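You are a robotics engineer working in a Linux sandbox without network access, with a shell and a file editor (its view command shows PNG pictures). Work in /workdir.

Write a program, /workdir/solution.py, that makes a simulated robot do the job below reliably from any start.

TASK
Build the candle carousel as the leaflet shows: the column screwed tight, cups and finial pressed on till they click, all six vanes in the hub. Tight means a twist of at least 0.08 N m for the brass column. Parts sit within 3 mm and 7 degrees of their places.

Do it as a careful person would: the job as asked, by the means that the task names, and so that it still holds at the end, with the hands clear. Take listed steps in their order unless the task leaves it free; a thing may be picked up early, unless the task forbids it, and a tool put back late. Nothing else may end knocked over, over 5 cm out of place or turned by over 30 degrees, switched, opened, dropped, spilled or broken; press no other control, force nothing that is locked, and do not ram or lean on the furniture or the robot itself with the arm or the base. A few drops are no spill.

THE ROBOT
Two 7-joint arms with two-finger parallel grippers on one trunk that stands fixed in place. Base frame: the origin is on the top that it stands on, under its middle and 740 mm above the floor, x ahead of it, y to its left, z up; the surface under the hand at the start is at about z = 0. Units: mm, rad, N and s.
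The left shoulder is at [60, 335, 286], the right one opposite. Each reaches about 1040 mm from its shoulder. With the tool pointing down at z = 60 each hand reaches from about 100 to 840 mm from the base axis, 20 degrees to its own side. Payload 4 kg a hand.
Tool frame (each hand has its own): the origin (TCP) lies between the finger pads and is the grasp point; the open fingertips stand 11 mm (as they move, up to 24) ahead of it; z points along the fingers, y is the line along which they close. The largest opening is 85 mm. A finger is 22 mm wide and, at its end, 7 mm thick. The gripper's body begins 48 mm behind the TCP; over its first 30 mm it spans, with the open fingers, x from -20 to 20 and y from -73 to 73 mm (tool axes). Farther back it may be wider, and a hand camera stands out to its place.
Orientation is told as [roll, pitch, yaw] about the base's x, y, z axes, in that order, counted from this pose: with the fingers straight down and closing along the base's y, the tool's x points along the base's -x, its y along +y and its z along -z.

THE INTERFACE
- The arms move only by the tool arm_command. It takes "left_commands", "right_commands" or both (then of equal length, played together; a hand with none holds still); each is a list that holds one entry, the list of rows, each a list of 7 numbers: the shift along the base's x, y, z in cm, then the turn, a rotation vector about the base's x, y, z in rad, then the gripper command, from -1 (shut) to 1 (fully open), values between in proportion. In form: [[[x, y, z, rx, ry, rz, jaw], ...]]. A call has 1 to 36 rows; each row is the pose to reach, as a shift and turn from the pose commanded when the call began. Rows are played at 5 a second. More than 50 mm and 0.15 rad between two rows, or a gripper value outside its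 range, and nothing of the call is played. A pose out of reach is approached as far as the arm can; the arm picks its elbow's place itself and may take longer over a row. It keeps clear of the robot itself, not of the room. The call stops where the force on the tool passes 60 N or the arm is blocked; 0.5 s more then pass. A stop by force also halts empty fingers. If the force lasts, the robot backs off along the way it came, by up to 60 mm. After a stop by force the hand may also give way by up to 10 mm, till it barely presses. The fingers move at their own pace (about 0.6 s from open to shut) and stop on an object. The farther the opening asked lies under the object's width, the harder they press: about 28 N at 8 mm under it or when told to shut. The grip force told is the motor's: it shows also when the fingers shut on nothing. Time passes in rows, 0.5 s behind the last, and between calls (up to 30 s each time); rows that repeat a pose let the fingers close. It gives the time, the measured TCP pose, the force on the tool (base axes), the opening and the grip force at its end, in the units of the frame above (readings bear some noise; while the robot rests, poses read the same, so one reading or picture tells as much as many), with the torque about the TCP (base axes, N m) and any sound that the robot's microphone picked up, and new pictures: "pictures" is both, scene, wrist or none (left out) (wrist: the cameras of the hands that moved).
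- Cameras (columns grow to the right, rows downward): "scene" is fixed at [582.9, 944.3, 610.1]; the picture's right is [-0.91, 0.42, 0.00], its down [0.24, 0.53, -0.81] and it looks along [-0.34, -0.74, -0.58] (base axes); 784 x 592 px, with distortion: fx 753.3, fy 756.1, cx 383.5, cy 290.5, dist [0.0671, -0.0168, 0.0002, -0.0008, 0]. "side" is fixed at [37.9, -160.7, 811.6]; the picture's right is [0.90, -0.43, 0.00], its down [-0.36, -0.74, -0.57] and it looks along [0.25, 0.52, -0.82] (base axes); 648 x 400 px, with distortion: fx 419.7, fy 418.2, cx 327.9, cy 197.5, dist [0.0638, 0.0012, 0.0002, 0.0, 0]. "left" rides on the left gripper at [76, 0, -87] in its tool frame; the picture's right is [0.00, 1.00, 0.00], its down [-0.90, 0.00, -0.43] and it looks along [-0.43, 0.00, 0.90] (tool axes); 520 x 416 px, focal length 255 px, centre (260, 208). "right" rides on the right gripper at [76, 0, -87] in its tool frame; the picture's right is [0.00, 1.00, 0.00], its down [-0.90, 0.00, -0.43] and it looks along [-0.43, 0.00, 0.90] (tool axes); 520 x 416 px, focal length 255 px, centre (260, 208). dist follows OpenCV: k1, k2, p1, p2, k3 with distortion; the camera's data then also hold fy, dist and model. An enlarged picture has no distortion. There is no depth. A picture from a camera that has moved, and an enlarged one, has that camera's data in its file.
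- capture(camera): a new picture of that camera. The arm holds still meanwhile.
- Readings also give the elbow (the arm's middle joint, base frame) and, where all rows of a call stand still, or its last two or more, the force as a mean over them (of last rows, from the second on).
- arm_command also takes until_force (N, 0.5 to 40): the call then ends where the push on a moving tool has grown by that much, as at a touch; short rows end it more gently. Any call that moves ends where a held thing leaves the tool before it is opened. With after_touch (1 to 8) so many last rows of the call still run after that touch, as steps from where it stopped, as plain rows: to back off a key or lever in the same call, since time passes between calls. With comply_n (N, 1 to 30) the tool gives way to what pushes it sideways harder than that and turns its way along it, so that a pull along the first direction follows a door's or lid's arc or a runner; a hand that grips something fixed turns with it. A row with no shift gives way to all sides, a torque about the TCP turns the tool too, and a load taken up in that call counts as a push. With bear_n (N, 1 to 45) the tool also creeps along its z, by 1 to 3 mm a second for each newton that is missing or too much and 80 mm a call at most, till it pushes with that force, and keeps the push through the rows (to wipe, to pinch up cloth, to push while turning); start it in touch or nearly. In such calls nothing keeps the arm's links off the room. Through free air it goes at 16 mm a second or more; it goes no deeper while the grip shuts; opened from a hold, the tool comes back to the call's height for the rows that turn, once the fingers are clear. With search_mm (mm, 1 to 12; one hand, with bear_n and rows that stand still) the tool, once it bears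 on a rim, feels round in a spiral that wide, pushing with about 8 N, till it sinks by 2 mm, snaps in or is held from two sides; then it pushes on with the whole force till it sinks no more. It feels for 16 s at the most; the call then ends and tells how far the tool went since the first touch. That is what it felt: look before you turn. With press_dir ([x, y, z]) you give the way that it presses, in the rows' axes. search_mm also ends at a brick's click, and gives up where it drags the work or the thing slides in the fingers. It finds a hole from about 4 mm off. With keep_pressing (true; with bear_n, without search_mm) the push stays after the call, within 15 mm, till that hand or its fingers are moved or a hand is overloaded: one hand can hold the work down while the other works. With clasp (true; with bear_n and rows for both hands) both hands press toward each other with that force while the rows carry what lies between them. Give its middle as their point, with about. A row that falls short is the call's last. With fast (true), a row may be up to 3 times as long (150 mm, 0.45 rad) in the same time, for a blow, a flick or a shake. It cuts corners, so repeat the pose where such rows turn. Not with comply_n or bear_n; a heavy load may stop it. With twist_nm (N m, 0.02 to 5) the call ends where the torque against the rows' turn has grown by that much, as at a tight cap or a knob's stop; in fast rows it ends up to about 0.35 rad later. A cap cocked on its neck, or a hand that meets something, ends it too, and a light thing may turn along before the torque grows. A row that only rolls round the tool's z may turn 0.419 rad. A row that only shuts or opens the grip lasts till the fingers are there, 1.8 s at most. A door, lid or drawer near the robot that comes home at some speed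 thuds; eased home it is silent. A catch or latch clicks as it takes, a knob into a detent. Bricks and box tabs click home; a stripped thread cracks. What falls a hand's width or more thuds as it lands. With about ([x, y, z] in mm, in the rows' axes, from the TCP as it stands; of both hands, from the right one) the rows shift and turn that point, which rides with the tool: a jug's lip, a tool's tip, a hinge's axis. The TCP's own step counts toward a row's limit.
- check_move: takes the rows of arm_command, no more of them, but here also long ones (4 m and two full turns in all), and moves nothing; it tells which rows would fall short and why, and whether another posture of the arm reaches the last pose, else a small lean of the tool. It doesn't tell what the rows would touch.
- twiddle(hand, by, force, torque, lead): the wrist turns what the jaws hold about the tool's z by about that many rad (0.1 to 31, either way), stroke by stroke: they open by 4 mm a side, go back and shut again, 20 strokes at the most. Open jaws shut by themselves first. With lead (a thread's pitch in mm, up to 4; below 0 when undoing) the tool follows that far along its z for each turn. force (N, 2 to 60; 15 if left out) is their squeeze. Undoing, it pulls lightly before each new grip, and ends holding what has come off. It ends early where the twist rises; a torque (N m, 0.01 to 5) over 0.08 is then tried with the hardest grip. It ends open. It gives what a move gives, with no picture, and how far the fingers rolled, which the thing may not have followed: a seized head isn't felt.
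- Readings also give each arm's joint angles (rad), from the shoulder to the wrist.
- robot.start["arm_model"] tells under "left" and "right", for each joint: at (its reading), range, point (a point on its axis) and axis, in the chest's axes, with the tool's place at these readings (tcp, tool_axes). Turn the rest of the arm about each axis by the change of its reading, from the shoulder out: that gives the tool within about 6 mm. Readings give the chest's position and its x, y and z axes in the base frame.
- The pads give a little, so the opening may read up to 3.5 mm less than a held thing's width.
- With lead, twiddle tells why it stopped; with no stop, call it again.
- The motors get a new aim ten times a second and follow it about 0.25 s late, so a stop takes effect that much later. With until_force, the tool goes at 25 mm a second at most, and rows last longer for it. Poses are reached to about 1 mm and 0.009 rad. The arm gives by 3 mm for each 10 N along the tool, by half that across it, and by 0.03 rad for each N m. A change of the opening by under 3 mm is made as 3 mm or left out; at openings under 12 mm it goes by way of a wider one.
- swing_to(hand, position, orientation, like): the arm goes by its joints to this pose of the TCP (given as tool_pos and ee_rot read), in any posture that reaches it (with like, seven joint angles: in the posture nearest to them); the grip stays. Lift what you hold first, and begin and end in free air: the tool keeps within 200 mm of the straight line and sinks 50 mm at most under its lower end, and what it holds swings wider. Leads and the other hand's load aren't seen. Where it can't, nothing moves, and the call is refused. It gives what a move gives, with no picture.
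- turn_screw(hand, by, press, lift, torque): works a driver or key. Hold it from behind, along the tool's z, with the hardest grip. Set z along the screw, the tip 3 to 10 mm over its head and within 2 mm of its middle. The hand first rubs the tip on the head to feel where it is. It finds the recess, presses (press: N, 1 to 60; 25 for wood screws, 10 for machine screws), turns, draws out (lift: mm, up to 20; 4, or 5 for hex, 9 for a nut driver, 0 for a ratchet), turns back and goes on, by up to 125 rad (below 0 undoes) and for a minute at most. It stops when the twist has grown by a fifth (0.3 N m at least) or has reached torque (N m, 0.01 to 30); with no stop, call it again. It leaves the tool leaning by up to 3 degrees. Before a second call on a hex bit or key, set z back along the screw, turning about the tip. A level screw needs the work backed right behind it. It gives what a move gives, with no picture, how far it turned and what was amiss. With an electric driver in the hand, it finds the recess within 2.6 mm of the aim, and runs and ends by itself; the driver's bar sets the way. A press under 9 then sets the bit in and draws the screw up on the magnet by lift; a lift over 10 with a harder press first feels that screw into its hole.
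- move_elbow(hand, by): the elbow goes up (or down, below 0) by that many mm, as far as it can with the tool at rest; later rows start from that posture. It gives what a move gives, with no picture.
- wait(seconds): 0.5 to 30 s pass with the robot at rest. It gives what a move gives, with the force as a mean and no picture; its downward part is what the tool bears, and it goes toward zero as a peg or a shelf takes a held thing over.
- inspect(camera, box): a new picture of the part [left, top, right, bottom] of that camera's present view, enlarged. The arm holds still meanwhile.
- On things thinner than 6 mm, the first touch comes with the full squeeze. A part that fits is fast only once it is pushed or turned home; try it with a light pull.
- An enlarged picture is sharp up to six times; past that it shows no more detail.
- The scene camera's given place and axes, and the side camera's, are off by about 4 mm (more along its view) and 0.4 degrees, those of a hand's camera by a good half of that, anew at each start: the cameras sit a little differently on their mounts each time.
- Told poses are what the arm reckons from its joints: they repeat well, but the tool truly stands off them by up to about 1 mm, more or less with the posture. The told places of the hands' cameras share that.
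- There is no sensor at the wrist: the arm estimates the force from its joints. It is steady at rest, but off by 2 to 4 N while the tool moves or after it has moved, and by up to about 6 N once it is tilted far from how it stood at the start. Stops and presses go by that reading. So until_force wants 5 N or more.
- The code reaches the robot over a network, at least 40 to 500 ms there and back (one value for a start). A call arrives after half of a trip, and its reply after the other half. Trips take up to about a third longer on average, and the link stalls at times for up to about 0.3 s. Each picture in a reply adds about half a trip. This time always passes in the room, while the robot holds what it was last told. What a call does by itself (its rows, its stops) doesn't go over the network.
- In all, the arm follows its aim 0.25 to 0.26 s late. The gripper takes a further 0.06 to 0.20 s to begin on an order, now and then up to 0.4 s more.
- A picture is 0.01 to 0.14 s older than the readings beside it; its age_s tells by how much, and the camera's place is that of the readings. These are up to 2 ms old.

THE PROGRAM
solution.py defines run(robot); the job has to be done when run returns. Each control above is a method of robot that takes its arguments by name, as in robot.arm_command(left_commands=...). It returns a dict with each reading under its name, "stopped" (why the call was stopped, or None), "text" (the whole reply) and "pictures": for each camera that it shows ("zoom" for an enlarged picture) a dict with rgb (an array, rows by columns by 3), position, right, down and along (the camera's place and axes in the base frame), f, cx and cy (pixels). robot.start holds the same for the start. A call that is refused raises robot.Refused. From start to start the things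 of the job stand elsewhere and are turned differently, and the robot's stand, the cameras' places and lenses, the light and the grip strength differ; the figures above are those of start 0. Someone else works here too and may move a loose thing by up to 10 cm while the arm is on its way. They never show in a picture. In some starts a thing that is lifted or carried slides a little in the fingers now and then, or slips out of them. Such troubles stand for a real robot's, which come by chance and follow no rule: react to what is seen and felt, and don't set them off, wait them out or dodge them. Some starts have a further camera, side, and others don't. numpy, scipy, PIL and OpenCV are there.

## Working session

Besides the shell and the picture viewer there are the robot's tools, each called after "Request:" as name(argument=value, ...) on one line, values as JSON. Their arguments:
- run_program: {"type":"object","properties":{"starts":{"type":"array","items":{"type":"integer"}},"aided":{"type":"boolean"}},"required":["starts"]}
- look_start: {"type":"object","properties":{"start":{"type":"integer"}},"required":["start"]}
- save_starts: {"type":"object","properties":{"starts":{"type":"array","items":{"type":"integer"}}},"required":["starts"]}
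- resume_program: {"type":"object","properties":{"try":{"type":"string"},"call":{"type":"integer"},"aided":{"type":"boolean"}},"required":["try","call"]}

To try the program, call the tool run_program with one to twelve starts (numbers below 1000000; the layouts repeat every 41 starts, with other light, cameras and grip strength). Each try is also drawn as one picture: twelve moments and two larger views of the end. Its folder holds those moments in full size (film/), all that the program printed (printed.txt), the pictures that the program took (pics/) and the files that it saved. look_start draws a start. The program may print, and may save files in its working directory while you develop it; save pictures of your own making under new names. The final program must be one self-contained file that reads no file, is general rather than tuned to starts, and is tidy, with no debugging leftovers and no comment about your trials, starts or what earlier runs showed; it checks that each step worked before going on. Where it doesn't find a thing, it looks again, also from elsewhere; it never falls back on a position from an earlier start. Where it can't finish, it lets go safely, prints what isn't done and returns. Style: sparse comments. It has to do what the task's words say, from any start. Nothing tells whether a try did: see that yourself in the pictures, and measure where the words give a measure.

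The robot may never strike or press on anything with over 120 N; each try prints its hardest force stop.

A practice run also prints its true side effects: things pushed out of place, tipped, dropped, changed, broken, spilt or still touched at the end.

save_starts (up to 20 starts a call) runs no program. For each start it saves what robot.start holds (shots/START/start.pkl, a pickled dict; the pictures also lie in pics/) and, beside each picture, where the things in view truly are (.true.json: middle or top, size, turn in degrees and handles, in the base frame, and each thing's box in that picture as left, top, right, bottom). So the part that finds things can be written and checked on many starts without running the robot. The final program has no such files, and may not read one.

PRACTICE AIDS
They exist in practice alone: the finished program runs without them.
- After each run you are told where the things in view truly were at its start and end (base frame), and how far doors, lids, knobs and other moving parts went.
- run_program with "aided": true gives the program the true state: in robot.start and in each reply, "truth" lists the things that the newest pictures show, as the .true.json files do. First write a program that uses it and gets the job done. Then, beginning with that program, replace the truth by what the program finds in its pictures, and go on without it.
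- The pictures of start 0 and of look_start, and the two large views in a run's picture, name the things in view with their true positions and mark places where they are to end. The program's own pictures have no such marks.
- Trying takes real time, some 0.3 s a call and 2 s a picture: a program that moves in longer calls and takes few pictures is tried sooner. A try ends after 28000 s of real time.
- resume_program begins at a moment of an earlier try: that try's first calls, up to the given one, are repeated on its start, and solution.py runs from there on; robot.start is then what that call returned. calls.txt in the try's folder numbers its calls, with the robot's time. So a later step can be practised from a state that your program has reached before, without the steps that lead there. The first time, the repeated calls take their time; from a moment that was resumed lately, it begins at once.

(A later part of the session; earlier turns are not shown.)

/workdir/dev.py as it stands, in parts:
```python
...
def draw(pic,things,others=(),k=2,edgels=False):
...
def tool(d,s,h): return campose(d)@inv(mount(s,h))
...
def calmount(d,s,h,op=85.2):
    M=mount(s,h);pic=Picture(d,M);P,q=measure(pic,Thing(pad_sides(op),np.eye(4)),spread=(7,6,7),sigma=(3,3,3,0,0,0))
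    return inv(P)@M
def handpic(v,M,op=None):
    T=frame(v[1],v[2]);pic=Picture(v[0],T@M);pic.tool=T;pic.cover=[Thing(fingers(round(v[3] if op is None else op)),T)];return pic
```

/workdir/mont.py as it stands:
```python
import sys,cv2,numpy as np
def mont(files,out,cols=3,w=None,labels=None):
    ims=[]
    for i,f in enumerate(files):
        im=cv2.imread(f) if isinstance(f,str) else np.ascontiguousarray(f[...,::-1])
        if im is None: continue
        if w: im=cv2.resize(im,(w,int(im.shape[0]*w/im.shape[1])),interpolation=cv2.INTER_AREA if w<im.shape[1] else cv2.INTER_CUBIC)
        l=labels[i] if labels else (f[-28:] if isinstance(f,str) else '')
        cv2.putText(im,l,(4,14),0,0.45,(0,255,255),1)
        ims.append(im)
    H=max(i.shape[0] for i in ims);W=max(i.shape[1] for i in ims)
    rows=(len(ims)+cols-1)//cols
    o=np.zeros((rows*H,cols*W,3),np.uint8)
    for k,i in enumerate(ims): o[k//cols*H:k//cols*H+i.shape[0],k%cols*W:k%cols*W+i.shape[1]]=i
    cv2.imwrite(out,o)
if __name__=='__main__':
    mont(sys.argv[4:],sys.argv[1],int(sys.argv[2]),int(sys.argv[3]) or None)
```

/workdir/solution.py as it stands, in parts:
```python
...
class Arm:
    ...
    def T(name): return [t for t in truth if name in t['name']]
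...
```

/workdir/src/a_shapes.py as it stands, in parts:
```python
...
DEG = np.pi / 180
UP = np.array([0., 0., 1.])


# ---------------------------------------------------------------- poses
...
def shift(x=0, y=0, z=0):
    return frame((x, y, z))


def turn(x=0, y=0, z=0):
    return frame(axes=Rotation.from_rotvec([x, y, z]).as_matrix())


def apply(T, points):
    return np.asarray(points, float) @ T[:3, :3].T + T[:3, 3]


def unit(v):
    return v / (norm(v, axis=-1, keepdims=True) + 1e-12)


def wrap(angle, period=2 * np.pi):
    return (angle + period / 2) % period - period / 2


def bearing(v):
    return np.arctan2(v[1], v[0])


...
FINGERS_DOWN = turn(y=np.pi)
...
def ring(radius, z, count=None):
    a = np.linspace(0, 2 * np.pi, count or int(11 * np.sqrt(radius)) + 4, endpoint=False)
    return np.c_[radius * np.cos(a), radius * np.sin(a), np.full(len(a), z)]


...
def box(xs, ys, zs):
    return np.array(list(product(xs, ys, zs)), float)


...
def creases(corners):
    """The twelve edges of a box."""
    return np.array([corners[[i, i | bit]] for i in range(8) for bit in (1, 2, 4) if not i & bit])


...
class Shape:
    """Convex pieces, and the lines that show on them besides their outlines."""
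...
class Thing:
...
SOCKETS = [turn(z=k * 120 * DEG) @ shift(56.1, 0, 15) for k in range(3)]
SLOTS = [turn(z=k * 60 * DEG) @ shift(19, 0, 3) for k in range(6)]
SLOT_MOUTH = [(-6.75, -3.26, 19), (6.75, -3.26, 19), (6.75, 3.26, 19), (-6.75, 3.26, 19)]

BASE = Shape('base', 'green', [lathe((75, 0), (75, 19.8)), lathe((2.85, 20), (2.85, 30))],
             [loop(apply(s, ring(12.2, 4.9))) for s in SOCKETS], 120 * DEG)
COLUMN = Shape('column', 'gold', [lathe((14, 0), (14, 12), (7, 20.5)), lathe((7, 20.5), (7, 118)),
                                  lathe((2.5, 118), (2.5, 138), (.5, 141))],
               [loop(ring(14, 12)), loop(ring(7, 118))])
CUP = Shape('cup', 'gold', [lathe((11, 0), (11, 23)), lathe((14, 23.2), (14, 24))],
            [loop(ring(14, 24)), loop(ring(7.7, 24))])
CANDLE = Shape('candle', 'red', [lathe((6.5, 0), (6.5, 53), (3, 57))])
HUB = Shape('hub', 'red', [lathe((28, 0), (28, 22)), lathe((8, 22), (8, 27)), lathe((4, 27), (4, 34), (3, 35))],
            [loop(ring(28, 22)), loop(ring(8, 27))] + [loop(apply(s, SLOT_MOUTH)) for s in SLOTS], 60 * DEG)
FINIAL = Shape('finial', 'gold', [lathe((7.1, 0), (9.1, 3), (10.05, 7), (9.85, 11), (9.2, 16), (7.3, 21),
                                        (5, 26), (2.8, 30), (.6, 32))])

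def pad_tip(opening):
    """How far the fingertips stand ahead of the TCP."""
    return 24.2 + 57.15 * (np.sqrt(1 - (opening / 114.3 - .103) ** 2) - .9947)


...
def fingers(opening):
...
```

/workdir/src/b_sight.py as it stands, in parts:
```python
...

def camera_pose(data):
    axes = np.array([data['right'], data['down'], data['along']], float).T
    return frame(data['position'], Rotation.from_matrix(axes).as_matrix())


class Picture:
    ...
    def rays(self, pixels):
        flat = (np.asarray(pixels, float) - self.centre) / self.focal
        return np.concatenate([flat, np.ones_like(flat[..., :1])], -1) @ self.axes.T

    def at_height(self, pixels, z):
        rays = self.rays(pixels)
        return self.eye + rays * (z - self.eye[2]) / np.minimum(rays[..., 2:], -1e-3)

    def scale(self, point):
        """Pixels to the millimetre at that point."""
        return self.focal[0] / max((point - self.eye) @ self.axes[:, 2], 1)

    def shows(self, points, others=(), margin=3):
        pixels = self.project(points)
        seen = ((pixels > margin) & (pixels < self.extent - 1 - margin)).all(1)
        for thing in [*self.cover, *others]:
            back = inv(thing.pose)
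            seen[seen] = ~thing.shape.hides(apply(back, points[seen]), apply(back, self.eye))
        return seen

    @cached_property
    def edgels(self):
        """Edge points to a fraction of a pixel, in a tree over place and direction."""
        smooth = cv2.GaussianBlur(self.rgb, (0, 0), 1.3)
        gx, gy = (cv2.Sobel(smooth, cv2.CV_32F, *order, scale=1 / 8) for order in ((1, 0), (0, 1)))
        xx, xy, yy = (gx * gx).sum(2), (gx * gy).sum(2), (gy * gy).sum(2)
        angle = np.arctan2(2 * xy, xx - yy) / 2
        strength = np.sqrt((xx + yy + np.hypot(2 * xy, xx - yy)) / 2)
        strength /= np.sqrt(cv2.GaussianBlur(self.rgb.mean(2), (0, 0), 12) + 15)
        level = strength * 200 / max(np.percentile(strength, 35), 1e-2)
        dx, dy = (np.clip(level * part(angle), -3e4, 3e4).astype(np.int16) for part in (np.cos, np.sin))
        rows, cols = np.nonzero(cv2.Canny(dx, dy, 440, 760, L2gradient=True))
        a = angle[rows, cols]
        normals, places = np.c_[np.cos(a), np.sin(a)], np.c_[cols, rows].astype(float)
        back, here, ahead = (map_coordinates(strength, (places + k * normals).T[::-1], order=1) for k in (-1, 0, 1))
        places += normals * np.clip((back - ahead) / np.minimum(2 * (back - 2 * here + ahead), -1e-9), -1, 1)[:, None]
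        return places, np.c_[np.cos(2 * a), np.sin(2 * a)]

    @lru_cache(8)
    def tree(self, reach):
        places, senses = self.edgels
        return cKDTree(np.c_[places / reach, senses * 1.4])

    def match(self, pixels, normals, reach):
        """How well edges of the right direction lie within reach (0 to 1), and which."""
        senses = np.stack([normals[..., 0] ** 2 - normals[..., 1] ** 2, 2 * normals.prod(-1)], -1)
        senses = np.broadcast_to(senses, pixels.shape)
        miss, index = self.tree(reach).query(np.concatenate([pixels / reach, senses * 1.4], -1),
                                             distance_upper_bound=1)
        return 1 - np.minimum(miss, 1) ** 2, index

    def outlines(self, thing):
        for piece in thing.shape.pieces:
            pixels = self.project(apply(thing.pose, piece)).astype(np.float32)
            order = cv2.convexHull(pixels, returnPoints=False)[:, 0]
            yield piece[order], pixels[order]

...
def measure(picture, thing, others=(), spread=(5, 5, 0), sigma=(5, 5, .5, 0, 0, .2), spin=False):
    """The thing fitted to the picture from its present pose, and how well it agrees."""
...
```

View /workdir/tmp/m1.png

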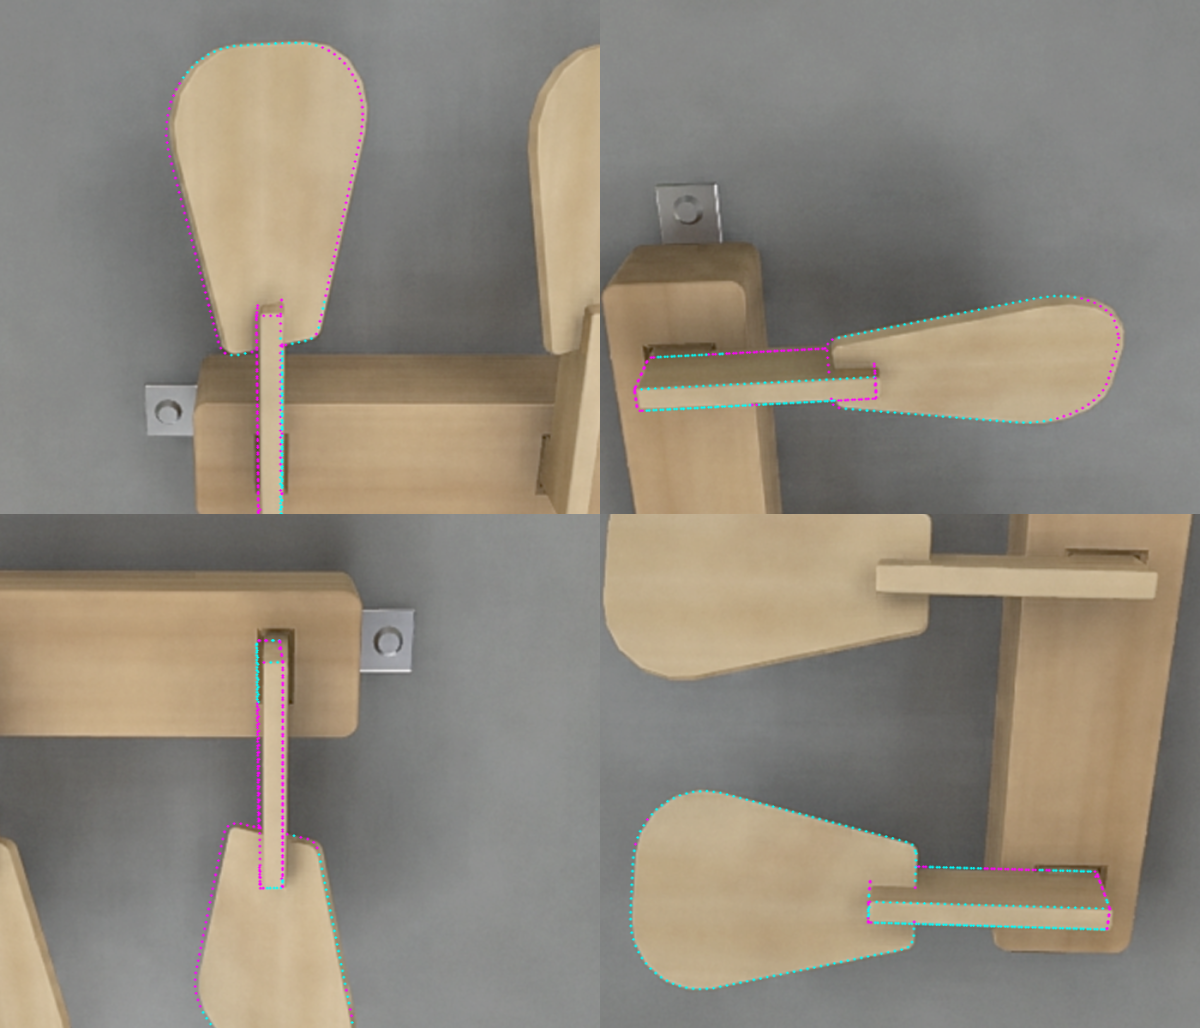

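```bash
cd /workdir; python3 - <<'E'
s=open('src/a_shapes.py').read()
s=s.replace("shift(19, 0, 3)","shift(19, 0, 5)").replace("SLOT_MOUTH = [(-6.75, -3.26, 19), (6.75, -3.26, 19), (6.75, 3.26, 19), (-6.75, 3.26, 19)]","SLOT_MOUTH = [(-6.75, -3.2, 17), (6.75, -3.2, 17), (6.75, 3.2, 17), (-6.75, 3.2, 17)]")
s=s.replace('''

def pad_tip''','''STEM = box((-5.5, 36), (-2, 2), (17, 32))
BLADE = np.vstack([ring(r, z, n) + (x, side * y, 0) for r, n, x, y in ((2, 8, 30, 7.55), (12.5, 32, 65.8, 5.1))
                   for side in (1, -1) for z in (-1, 1)])
VANE = Shape('vane', 'wood', [box((-5.5, 5.5), (-2, 2), (0, 17)), STEM, apply(shift(z=25.2) @ turn(x=30 * DEG), BLADE)],
             [creases(STEM)], 360 * DEG)


def pad_tip''',1)
open('src/a_shapes.py','w').write(s)
E
cat > t5.py <<'E'
from dev import *
c=pickle.load(open('runs/010_start0/views.pkl','rb'));ML=calmount(c['left_open'][0],0,'left');MR=calmount(c['right_open'][0],0,'right')
v=pickle.load(open('runs/011_start0/views.pkl','rb'));ims=[]
B=shift(330,252.5,0)@turn(z=(-104-29.5)*DEG);base=Thing(BASE,B);col=Thing(COLUMN,B@shift(z=20))
HS=(3,1,3,.01,.08,.01)
def show(k,M,held,targ,oth,sig=(5,5,.5,0,0,.2),spin=False):
    pic=handpic(v[k],M);T=[]
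    if held:
        sh,h,yaw=held;p=pic.tool[:3,3];y=bearing(pic.tool[:3,0])
        t=Thing(sh,pic.tool@inv(FINGERS_DOWN)@shift(z=-h)@yaw);t0=t.pose
        t.pose,q=measure(pic,t,spread=(3,0,3),sigma=(2,.5,2,.01,.05,.01) if sh is not HUB else (2,2,2,.03,.03,.2),spin=sh is HUB);T.append(t)
        d=inv(t0)@t.pose;print(k,'held',d[:3,3],Rotation.from_matrix(d[:3,:3]).as_rotvec()/DEG,round(q,2),end=' | ')
    if targ:
        t=Thing(*targ);t.pose,q=measure(pic,t,T+oth,sigma=sig,spin=spin);T.append(t)
        print('target',t.pose[:3,3],Rotation.from_matrix(t.pose[:3,:3]).as_euler('xyz',degrees=True),round(q,2),end='')
    print();ims.append(draw(pic,T,oth))
I=np.eye(4);cup=shift(314,306.6,16);hub=shift(330,252.5,139.5)@turn(z=-131*DEG)
show('cup',ML,(CUP,37.5,I),(BASE,B),[col])
show('can',ML,(CANDLE,51.6,I),(CUP,cup),[col,base])
show('hub',ML,(HUB,26,I),(COLUMN,col.pose),[base])
show('fin',ML,(FINIAL,26,I),(HUB,hub),[col],sig=(5,5,.5,.02,.02,.2),spin=True)
VP=shift(206,98,0)@turn(z=-45*DEG)@shift(-36.5,0,8)@turn(y=2*DEG)
show('vane_pre',MR,None,(VANE,VP),[],sig=(5,5,.5,.01,.01,.05))
show('vane_hov',MR,(VANE,43.7,turn(z=np.pi)@shift(-7.5,0,0)@turn(y=2*DEG)),(HUB,hub),[Thing(FINIAL,hub@shift(z=27))],sig=(5,5,.5,.02,.02,.2))
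mont(ims,'tmp/m1.png',3,520)
E
time python3 t5.py
```

```text
cup held [ 0.24 -0.16  0.31] [-0.19 -0.44 -0.  ] 0.68 | target [331.59 251.67  -0.07] [   0.     -0.   -133.31] 0.75
can held [ 2.92 -0.17 -1.85] [-0.52 -1.05  0.  ] 0.72 | target [314.48 306.61  16.66] [-0. -0. -0.] 0.66
hub held [-0.73 -0.12  0.78] [-0.25  0.16  6.49] 0.81 | target [328.79 252.11  20.01] [  -0.     0.  -133.5] 0.74
fin held [ 1.03 -0.08 -1.24] [-0.19  0.49 -0.  ] 0.71 | target [330.08 252.66 139.8 ] [  -0.29   -0.04 -130.89] 0.74
target [179.61 123.49   7.9 ] [ -0.09   2.09 -45.06] 0.88
vane_hov held [-0.66 -0.42 -0.  ] [-0.18 -0.21  0.2 ] 0.77 | target [329.66 252.81 139.68] [  -0.57    1.74 -131.62] 0.76
real	0m1.804s
user	0m2.049s
sys	0m0.135s
```

View /workdir/tmp/m1.png

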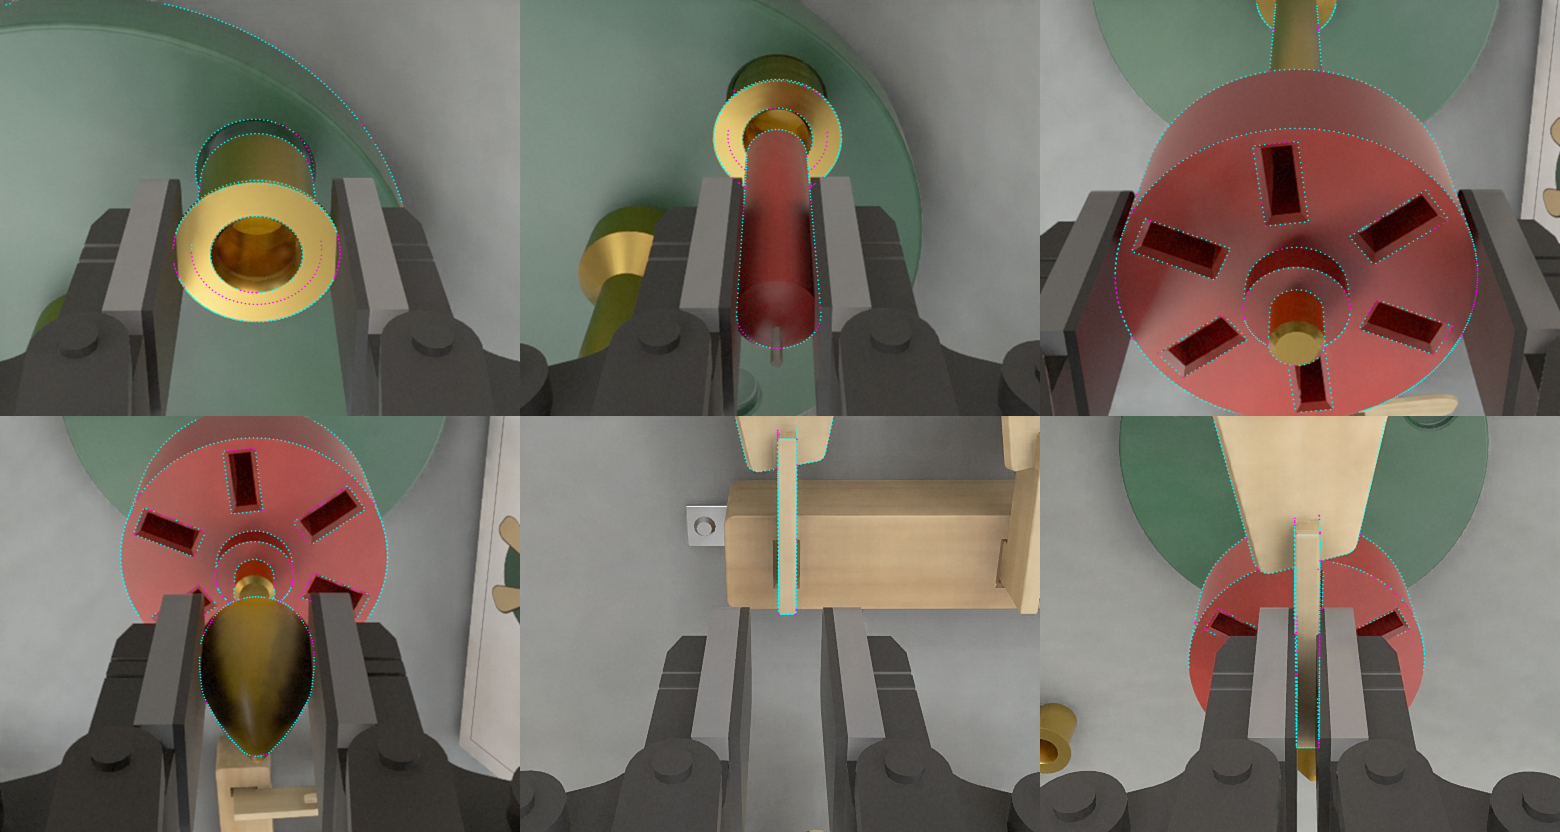

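```bash
cd /workdir; cat > t6.py <<'E'
from dev import *
c=pickle.load(open('runs/010_start0/views.pkl','rb'));ML=calmount(c['left_open'][0],0,'left')
v=pickle.load(open('runs/011_start0/views.pkl','rb'));ims=[]
B=shift(330,252.7,0)@turn(z=(-104-29.6)*DEG);base=Thing(BASE,B)
pic=handpic(v['cup'],ML)
ims.append(draw(pic,[base],k=3)[0:750,600:1400])
w,truth=pickle.load(open('runs/014_start5/views.pkl','rb'));M=calmount(w['left_open'][0],5,'left')
d=pickle.load(open('runs/007_start0/views.pkl','rb'))
ims.append(cv2.resize((255*(d['sock']['rgb']/255.)**.6).astype(np.uint8),(800,604)))
mont(ims,'tmp/m1.png',2,780)
E
time python3 t6.py
```

```text
real	0m1.018s
user	0m0.918s
sys	0m0.165s
```

View /workdir/tmp/m1.png

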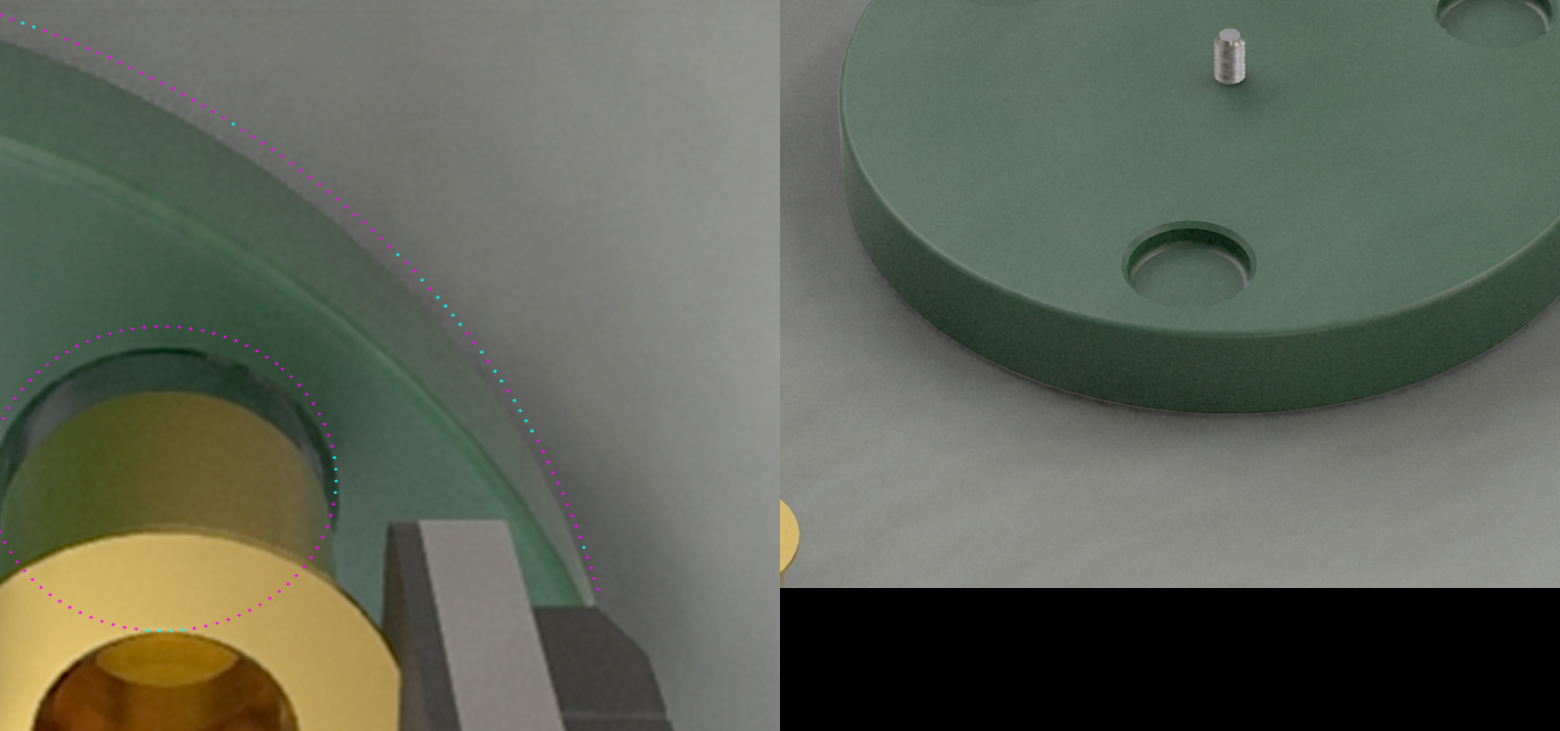

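```bash
cd /workdir; cat >> dev.py <<'E'
def true_things(L):
    out=[]
    for t in L:
        n=t['name'];x,y,z=t['centre'];Y=turn(z=t['yaw']*DEG)
        if 'base' in n: out.append(Thing(BASE,shift(x,y,z-15)@Y@turn(z=-29.5*DEG)))
        elif 'vane' in n: out.append(Thing(VANE,shift(x,y,z)@Y@turn(y=t.get('tilt',2)*DEG)@shift(-36.5,0,-17.4)))
        else:
            for k,sh,h in(('column',COLUMN,70.5),('cup',CUP,12),('candle',CANDLE,31),('hub',HUB,17.5),('finial',FINIAL,16)):
                if k in n: out.append(Thing(sh,shift(x,y,z-h if z-h>1 else 0)@Y))
    return out
def start_truth(s):
    d={}
    for f in glob.glob(f'/workdir/shots/{s}/pics/*.true.json'):
        j=json.load(open(f))
        for t in (j if isinstance(j,list) else j['things']): d[t['name'],tuple(t['centre'])]=t
    return true_things(d.values())
E
cat > t7.py <<'E'
from dev import *
from collections import defaultdict
S=defaultdict(list);ims=[]
for s in range(8):
    v=pickle.load(open(f'runs/010_start{s}/views.pkl','rb'));TT=start_truth(s)
    for k in('Ls0','Ls1','Rs1'):
        h='left' if k[0]=='L' else 'right';M=calmount(v[h+'_open'][0],s,h);d=v[k][0]
        T=tool(d,s,h);pic=Picture(d,T@M)
        lg=np.log(cv2.GaussianBlur(pic.rgb,(0,0),.7)+8);ab=lg[...,[0,2]]-lg[...,1:2]
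        w=np.median(ab[20:230].reshape(-1,2),0);ab-=w
        if k!='Ls1' and s in(0,2,3,6): ims.append(d['rgb'])
        if k!='Ls1': print(s,k,w,end='; ')
        for t in TT:
            m=np.zeros(ab.shape[:2],np.uint8)
            for _,px in pic.outlines(t): cv2.fillConvexPoly(m,px.round().astype(np.int32),1)
            m[230:]=0;m=cv2.erode(m,np.ones((3,3)))
            if m.sum()>20: S[t.shape.name].append(ab[m>0][::max(1,m.sum()//100)])
        S['table'].append(ab[20:230:9,::9].reshape(-1,2))
print()
for k,x in S.items():
    x=np.vstack(x);print(k,'hue',np.percentile(np.degrees(np.arctan2(-x[:,1]*.866,x[:,0]-x[:,1]*.5)),[3,10,25,50,75,90,97]).round(),'sat',np.percentile(np.hypot(x[:,1]*.866,x[:,0]-x[:,1]*.5),[3,10,25,50,75,90,97]))
mont(ims,'tmp/m1.png',4,390)
E
time python3 t7.py
```

```text
0 Ls0 [-0.01 -0.05]; 0 Rs1 [-0.01 -0.03]; 1 Ls0 [ 0.01 -0.08]; 1 Rs1 [-0.02 -0.02]; 2 Ls0 [-0.03 -0.04]; 2 Rs1 [ 0.03 -0.05]; 3 Ls0 [-0.04 -0.04]; 3 Rs1 [-0.06 -0.02]; 4 Ls0 [-0.02 -0.03]; 4 Rs1 [-0.04 -0.02]; 5 Ls0 [-0.04 -0.04]; 5 Rs1 [-0.04 -0.01]; 6 Ls0 [-0.04 -0.05]; 6 Rs1 [-0.06  0.  ]; 7 Ls0 [-0.05 -0.01]; 7 Rs1 [-0.02 -0.  ]; 
base hue [133. 139. 142. 150. 155. 160. 164.] sat [0.09 0.15 0.19 0.26 0.34 0.41 0.46]
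candle hue [ 1.  2.  4.  8. 19. 32. 35.] sat [0.42 0.51 0.68 1.   1.15 1.22 1.27]
hub hue [-1.  1.  1.  2.  3.  4.  9.] sat [0.33 0.54 0.65 0.76 0.88 1.01 1.36]
vane hue [33. 34. 36. 37. 38. 39. 39.] sat [0.25 0.3  0.34 0.38 0.42 0.48 0.54]
column hue [32. 40. 43. 45. 46. 47. 49.] sat [0.08 0.32 0.6  0.8  0.95 1.07 1.27]
cup hue [35. 39. 43. 45. 46. 47. 48.] sat [0.32 0.58 0.75 0.88 1.12 1.39 1.56]
finial hue [38. 41. 44. 47. 49. 50. 51.] sat [0.22 0.43 0.78 1.15 1.35 1.48 1.58]
table hue [-167. -151. -130.   -1.   35.  139.  161.] sat [0.   0.01 0.01 0.03 0.08 0.38 0.59]
real	0m5.118s
user	0m4.600s
sys	0m0.354s
```

View /workdir/tmp/m1.png

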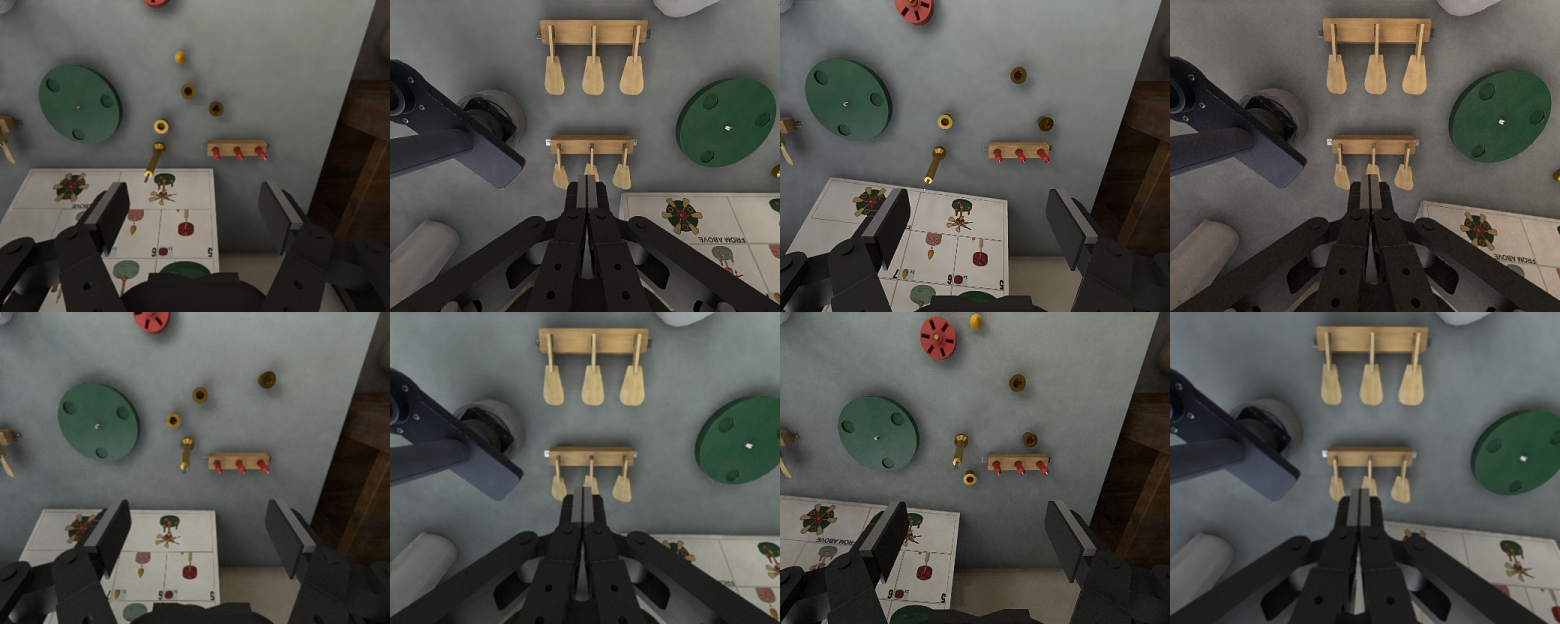

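```bash
cd /workdir; python3 - <<'E'
s=open('src/b_sight.py').read()
s=s.replace('''    def outlines(self, thing):''','''    @cached_property
    def tones(self):
        """Hue in degrees and saturation, against the grey of the table."""
        logs = np.log(cv2.GaussianBlur(self.rgb, (0, 0), .7) + 8)
        red, blue = logs[..., 0] - logs[..., 1], logs[..., 2] - logs[..., 1]
        chroma = red - blue / 2 - .866j * blue
        grey = np.append(chroma[abs(chroma) < .14], 0)
        chroma -= np.median(grey.real) + 1j * np.median(grey.imag)
        return np.angle(chroma, deg=True), abs(chroma)

    @lru_cache(8)
    def colour(self, name):
        hue, saturation = self.tones
        middle, width, faint = COLOURS[name]
        near = np.clip((width - abs(wrap(hue - middle, 360))) / (.35 * width), 0, 1)
        return (near * np.clip(2 * saturation / faint - 1, 0, 1)).astype(np.float32)

    def silhouette(self, things, corner=(0, 0), size=None):
        mask = np.zeros(self.extent[::-1] if size is None else (size, size), np.uint8)
        for thing in things:
            for _, rim in self.outlines(thing):
                cv2.fillConvexPoly(mask, np.round((rim - corner) * 8).astype(np.int32), 1, shift=3)
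        return mask

    def outlines(self, thing):''')
s=s.replace('''def camera_pose''','''# hue, its spread, and the saturation from which a pixel counts in full
COLOURS = {'green': (148, 40, .12), 'red': (3, 20, .45), 'gold': (47, 16, .5), 'wood': (36, 14, .26)}


def camera_pose''')
s+='''

def fill(picture, thing, others=()):
    """The share of the thing's visible area that has its colour."""
    area = picture.silhouette([thing]) > picture.silhouette([*picture.cover, *others])
    return picture.colour(thing.shape.colour)[area].sum() / (area.sum() + 1)


def sightings(picture, shape, rest, period, hidden):
    """Places where the picture has the silhouette of that shape in that resting pose, with scores."""
    colour = picture.colour(shape.colour) * (1 - hidden)
    height = apply(rest, shape.middle)[2]
    centred = shift(*-apply(rest, shape.middle)[:2]) @ rest
    cell = int(np.clip(shape.size * picture.focal[0] / picture.eye[2] / 2, 8, 40))
    coarse = cv2.blur(colour, (cell, cell))[cell // 2::cell, cell // 2::cell]
    found = []
    for seed in np.argwhere(coarse > .15)[:, ::-1] * cell + cell // 2:
        ground = picture.at_height(seed, height)
        if not (WORKSPACE[0] < ground[:2]).all() or not (ground[:2] < WORKSPACE[1]).all():
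            continue
        half = int(shape.size * picture.scale(ground) * 1.4) + 5
        size, span = 2 * half + 1, 2 * (half + cell // 2 + 1) + 1
        patch = cv2.getRectSubPix(colour + .25 * hidden, (span, span), tuple(map(float, seed)))
        best = (0,)
        for yaw in np.arange(0, period, 10 * DEG) if period else [0]:
            pose = shift(*ground[:2]) @ turn(z=yaw) @ centred
            inside = picture.silhouette([Thing(shape, pose)], seed - half, size).astype(np.float32)
            border = cv2.dilate(inside, np.ones((7, 7))) - inside
            scores = cv2.matchTemplate(patch, inside / (inside.sum() + 1) - border / (border.sum() + 1), cv2.TM_CCORR)
            _, score, _, place = cv2.minMaxLoc(scores)
            if score > best[0]:
                moved = picture.at_height(seed + place - (span - size) / 2, height) - ground
                best = (score, Thing(shape, shift(*moved) @ pose))
        if best[0] > .4:
            found.append(best)
    distinct = []
    for score, thing in sorted(found, key=lambda f: -f[0]):
        if all(norm(thing.middle - other.middle) > min(12, shape.size) for _, other in distinct):
            distinct.append((score, thing))
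    return distinct


def find_leaflet(first, second):
    """The leaning leaflet as a wedge, from print that two pictures share; None if there is too little."""
    sift, features = cv2.SIFT_create(contrastThreshold=.02), []
    for picture in (first, second):
        grey = cv2.normalize(picture.rgb.mean(2), None, 0, 255, cv2.NORM_MINMAX).astype(np.uint8)
        features.append(sift.detectAndCompute(grey, 1 - picture.silhouette(picture.cover)))
    (keys_a, codes_a), (keys_b, codes_b) = features
    if min(len(keys_a), len(keys_b)) < 10:
        return None
    pairs = cv2.BFMatcher(crossCheck=True).match(codes_a, codes_b)
    a = unit(first.rays([keys_a[p.queryIdx].pt for p in pairs]))
    b = unit(second.rays([keys_b[p.trainIdx].pt for p in pairs]))
    across, step = np.cross(a, b), second.eye - first.eye
    depth = (np.cross(step, b) * across).sum(1) / ((across ** 2).sum(1) + 1e-9)
    points = first.eye + a * depth[:, None]
    points = points[(abs(unit(across) @ step) < 3) & (points[:, 2] > 10) & (points[:, 2] < 300)]
    best, random = points[:0], np.random.default_rng(0)
    for p, q, r in random.choice(points, (600, 3)) if len(points) else ():
        normal = unit(np.cross(q - p, r - p))
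        on = points[abs((points - p) @ normal) < 4]
        if .15 < abs(normal[2]) < .7 and len(on) > len(best):
            best = on
    if len(best) < 12:
        return None
    middle = best.mean(0)
    normal = np.linalg.svd(best - middle)[2][2]
    normal *= np.sign(normal[2])
    slope = normal[2] / norm(normal[:2])
    pose = shift(*middle[:2]) @ turn(z=bearing(normal)) @ shift(middle[2] * slope)
    sides = apply(inv(pose), best)[:, 1]
    ends = sides.max() - 440, sides.min() + 440
    wedge = [(x, y, z) for x, z in ((2, 0), (2 - 300 * slope, 300), (-300 * slope - 60, 0)) for y in ends]
    return Thing(Shape('leaflet', None, [np.array(wedge)]), pose)
'''
open('src/b_sight.py','w').write(s)
s=open('src/a_shapes.py').read()
s=s.replace("UP = np.array([0., 0., 1.])\n","UP = np.array([0., 0., 1.])\nWORKSPACE = np.array([[-150, -150], [800, 800]])\n")
open('src/a_shapes.py','w').write(s)
E
cat > t7.py <<'E'
from dev import *
I=np.eye(4);RESTS=[(BASE,I,0),(COLUMN,I,0),(CUP,I,0),(FINIAL,I,0),(HUB,I,0),(CANDLE,shift(z=5),0),(VANE,shift(z=8)@turn(y=2*DEG),2*np.pi)]
for s in range(8):
    v=pickle.load(open(f'runs/010_start{s}/views.pkl','rb'));TT=start_truth(s);P={}
    for k in('Ls0','Ls1','Rs0','Rs1'):
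        h='left' if k[0]=='L' else 'right';M=calmount(v[h+'_open'][0],s,h);d=v[k][0]
        T=tool(d,s,h);P[k]=pic=Picture(d,T@M);pic.cover=[Thing(fingers(85 if h=='left' else 0),T)]
    t0=time.time();lf=find_leaflet(P['Ls0'],P['Ls1'])
    print(s,'leaflet',None if lf is None else (lf.pose[:2,3],round(bearing(lf.pose[:3,0])/DEG),lf.shape.corners[2:4,:2].ravel().round()),round(time.time()-t0,1))
    for k in('Ls0','Rs1'):
        pic=P[k];hid=pic.silhouette(pic.cover+([lf] if lf else [])).astype(np.float32);o=[];t0=time.time()
        for sh,rest,per in RESTS:
            if (sh is VANE)!=(k=='Rs1'): continue
            f=sightings(pic,sh,rest,per,hid);a=[]
            for sc,t in f:
                e=min(norm(t.middle-u.middle) for u in TT if u.shape is sh)
                a.append(f'{sc:.2f}'+(f'/{e:.0f}' if e<12 else 'x'))
            o.append(sh.name[:3]+' '+' '.join(a[:9]))
        print('   ',' | '.join(o),round(time.time()-t0,1))
E
time python3 t7.py
```

```text
0 leaflet (array([488.81, 263.97]), 133, array([-165., -396., -165.,  404.])) 0.1
    bas 0.93/2 0.50x 0.50x | col 0.64x 0.54/4 0.47x 0.46x 0.42x | cup 0.90/1 0.85/1 0.77/1 0.69x 0.44x | fin 0.87/1 0.58x 0.52x 0.50x 0.49x 0.47x 0.41x | hub  | can 0.66/2 0.64/2 0.62/4 0.40x 0.2
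    van 0.60/1 0.60x 0.58x 0.58/1 0.57/0 0.57/1 0.57x 0.53x 0.53x 2.7
1 leaflet (array([500.8 , 227.42]), 26, array([ -65., -379.,  -65.,  379.])) 0.1
    bas  | col  | cup 0.89/2 0.82/1 0.40x | fin 0.53x 0.47x | hub 0.44x 0.42x | can 0.64/3 0.63/2 0.62/2 0.48x 0.2
    van 0.60x 0.60x 0.58/0 0.58/1 0.58/2 0.57x 0.57/3 0.53x 0.53x 2.3
2 leaflet None 0.1
    bas 0.97/1 0.49x 0.45x 0.41x | col 0.70/1 0.48x | cup 0.87/1 0.86/1 0.82/0 0.70x 0.55x | fin 0.63x 0.54x 0.53x 0.50x 0.47x 0.47x 0.46x 0.44x | hub 0.55/1 0.49x 0.48x | can 0.70/2 0.69/2 0.69/3 0.2
    van 0.59x 0.59x 0.58/1 0.58/1 0.56x 0.56/1 0.56/2 0.52/2 0.52x 2.3
3 leaflet None 0.1
    bas 0.91/1 0.40x | col 0.78x 0.69/2 0.52x | cup 0.89/1 0.82/2 0.77/2 0.71x 0.50x 0.43x 0.41x | fin 0.65x 0.63x 0.56x 0.51x 0.49x 0.45x 0.45x 0.40x | hub 0.58/2 0.41x | can 0.65/2 0.64/2 0.60/3 0.41x 0.3
    van 0.60x 0.60x 0.58/2 0.58/2 0.57/1 0.57x 0.55/1 0.53x 0.52x 2.5
4 leaflet (array([442.16, 302.83]), 157, array([-299., -359., -299.,  296.])) 0.1
    bas 0.93/2 | col 0.81x | cup 0.87/0 0.87/1 0.45x | fin 0.87/0 0.48x 0.44x 0.42x | hub  | can  0.1
    van 0.61x 0.59/2 0.59x 0.59/1 0.58x 0.58/1 0.58/2 0.53x 0.53x 2.8
5 leaflet None 0.1
    bas 0.92/1 | col 0.72/2 0.63x 0.59x 0.41x 0.41x | cup 0.89/2 0.86/1 0.84/2 0.71x 0.56x | fin 0.68x 0.59x 0.52x 0.48x 0.47x 0.43x 0.41x 0.41x | hub 0.83/2 0.43x | can 0.67/2 0.66/4 0.65/2 0.3
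    van 0.60x 0.59/2 0.58/2 0.58x 0.57x 0.56/2 0.56/2 0.52x 0.51x 2.5
6 leaflet None 0.1
    bas 0.95/1 0.47x 0.42x 0.41x | col 0.74/4 0.51x 0.43x | cup 0.85/1 0.83/1 0.81/1 0.72x 0.51x 0.48x | fin 0.91/2 0.64x 0.52x 0.49x 0.49x 0.47x | hub 0.93/3 0.50x | can 0.67/1 0.67/1 0.66/2 0.3
    van 0.60x 0.59x 0.57x 0.57/1 0.56/3 0.56/1 0.56/0 0.52x 0.52x 2.4
7 leaflet None 0.1
    bas 0.92/3 0.41x 0.40x | col 0.74/2 0.43x | cup 0.88/2 0.83/2 0.81/3 0.73x 0.56x 0.50x 0.42x | fin 0.65/3 0.63x 0.55x 0.52x 0.47x | hub  | can 0.67/2 0.67/4 0.66/2 0.3
    van 0.60x 0.59x 0.58/3 0.58/3 0.57/3 0.57/3 0.56x 0.54x 0.53x 2.6
real	0m28.938s
user	0m27.812s
sys	0m0.671s
```

```bash
cd /workdir
python3 - <<'E'
import pickle,numpy as np
for s in(0,7,23):
    st=pickle.load(open(f'shots/{s}/start.pkl','rb'))
    m=st['arm_model']['left']
    if s==0: print(type(m),m if not isinstance(m,dict) else {k:v for k,v in m.items()}); print([k for k in st])
    print(st['chest position'],st['chest axes'],st['left_tool_pos'],st['right_tool_pos'],st['left_ee_rot'],st['right_ee_rot'])
E
```

```text
<class 'dict'> {'at': [0.09093, 0.19216, 0.51836, 1.65248, -0.09774, 1.32244, -2.69776], 'range': [[-3.05433, 3.05433], [-2.19911, 2.19911], [-3.05433, 3.05433], [0.03491, 2.53073], [-3.05433, 3.05433], [-2.04204, 2.04204], [-3.05433, 3.05433]], 'point': [[60.0, 330.0, -128.3], [60.5, 335.4, 0.0], [101.1, 338.1, 206.5], [143.7, 328.6, 412.4], [328.8, 409.5, 360.7], [421.6, 453.5, 334.7], [421.7, 453.3, 167.3]], 'axis': [[0.0, 0.0, -1.0], [0.0907, 0.9959, 0.0], [0.1902, -0.0173, 0.9816], [-0.4055, 0.9092, 0.0946], [0.8756, 0.4161, -0.2454], [-0.4292, 0.9032, 0.0], [0.0004, 0.0002, -1.0]], 'slides': [False, False, False, False, False, False, False], 'tcp': [421.8, 453.4, 25.2], 'tool_axes': [[-1.0, 0.0001, -0.0004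], [0.0001, 1.0, 0.0002], [0.0004, 0.0002, -1.0]]}
['stopped', 'text', 'clock', 'left_tool_pos', 'left_ee_rot', 'left_ft_force', 'left_wrist_torque', 'left_opening', 'left_grip_force', 'left_joint angles', 'left_elbow', 'right_tool_pos', 'right_ee_rot', 'right_ft_force', 'right_wrist_torque', 'right_opening', 'right_grip_force', 'right_joint angles', 'right_elbow', 'chest position', 'chest axes', 'pictures', 'arm_model']
[-0.1, -0.1, 285.6] [[1.0, 0.0, 0.0], [0.0, 1.0, 0.0], [0.0, 0.0, 1.0]] [421.8, 453.4, 311.1] [370.0, 68.2, 332.0] [0.0, 0.0, 0.0] [0.0, 0.0, 0.0]
[-0.1, 0.2, 285.9] [[1.0, 0.0004, 0.0], [-0.0004, 1.0, 0.0], [0.0, 0.0, 1.0]] [471.7, 563.9, 325.6] [450.9, 88.7, 258.3] [0.0, 0.0, 0.0] [0.0, 0.0, 0.002]
[0.1, -0.2, 285.9] [[1.0, 0.0004, 0.0], [-0.0004, 1.0, 0.0], [0.0, 0.0, 1.0]] [463.6, 557.5, 270.4] [376.3, 15.5, 295.2] [0.0, -0.002, 0.001] [-0.002, 0.0, 0.003]
```

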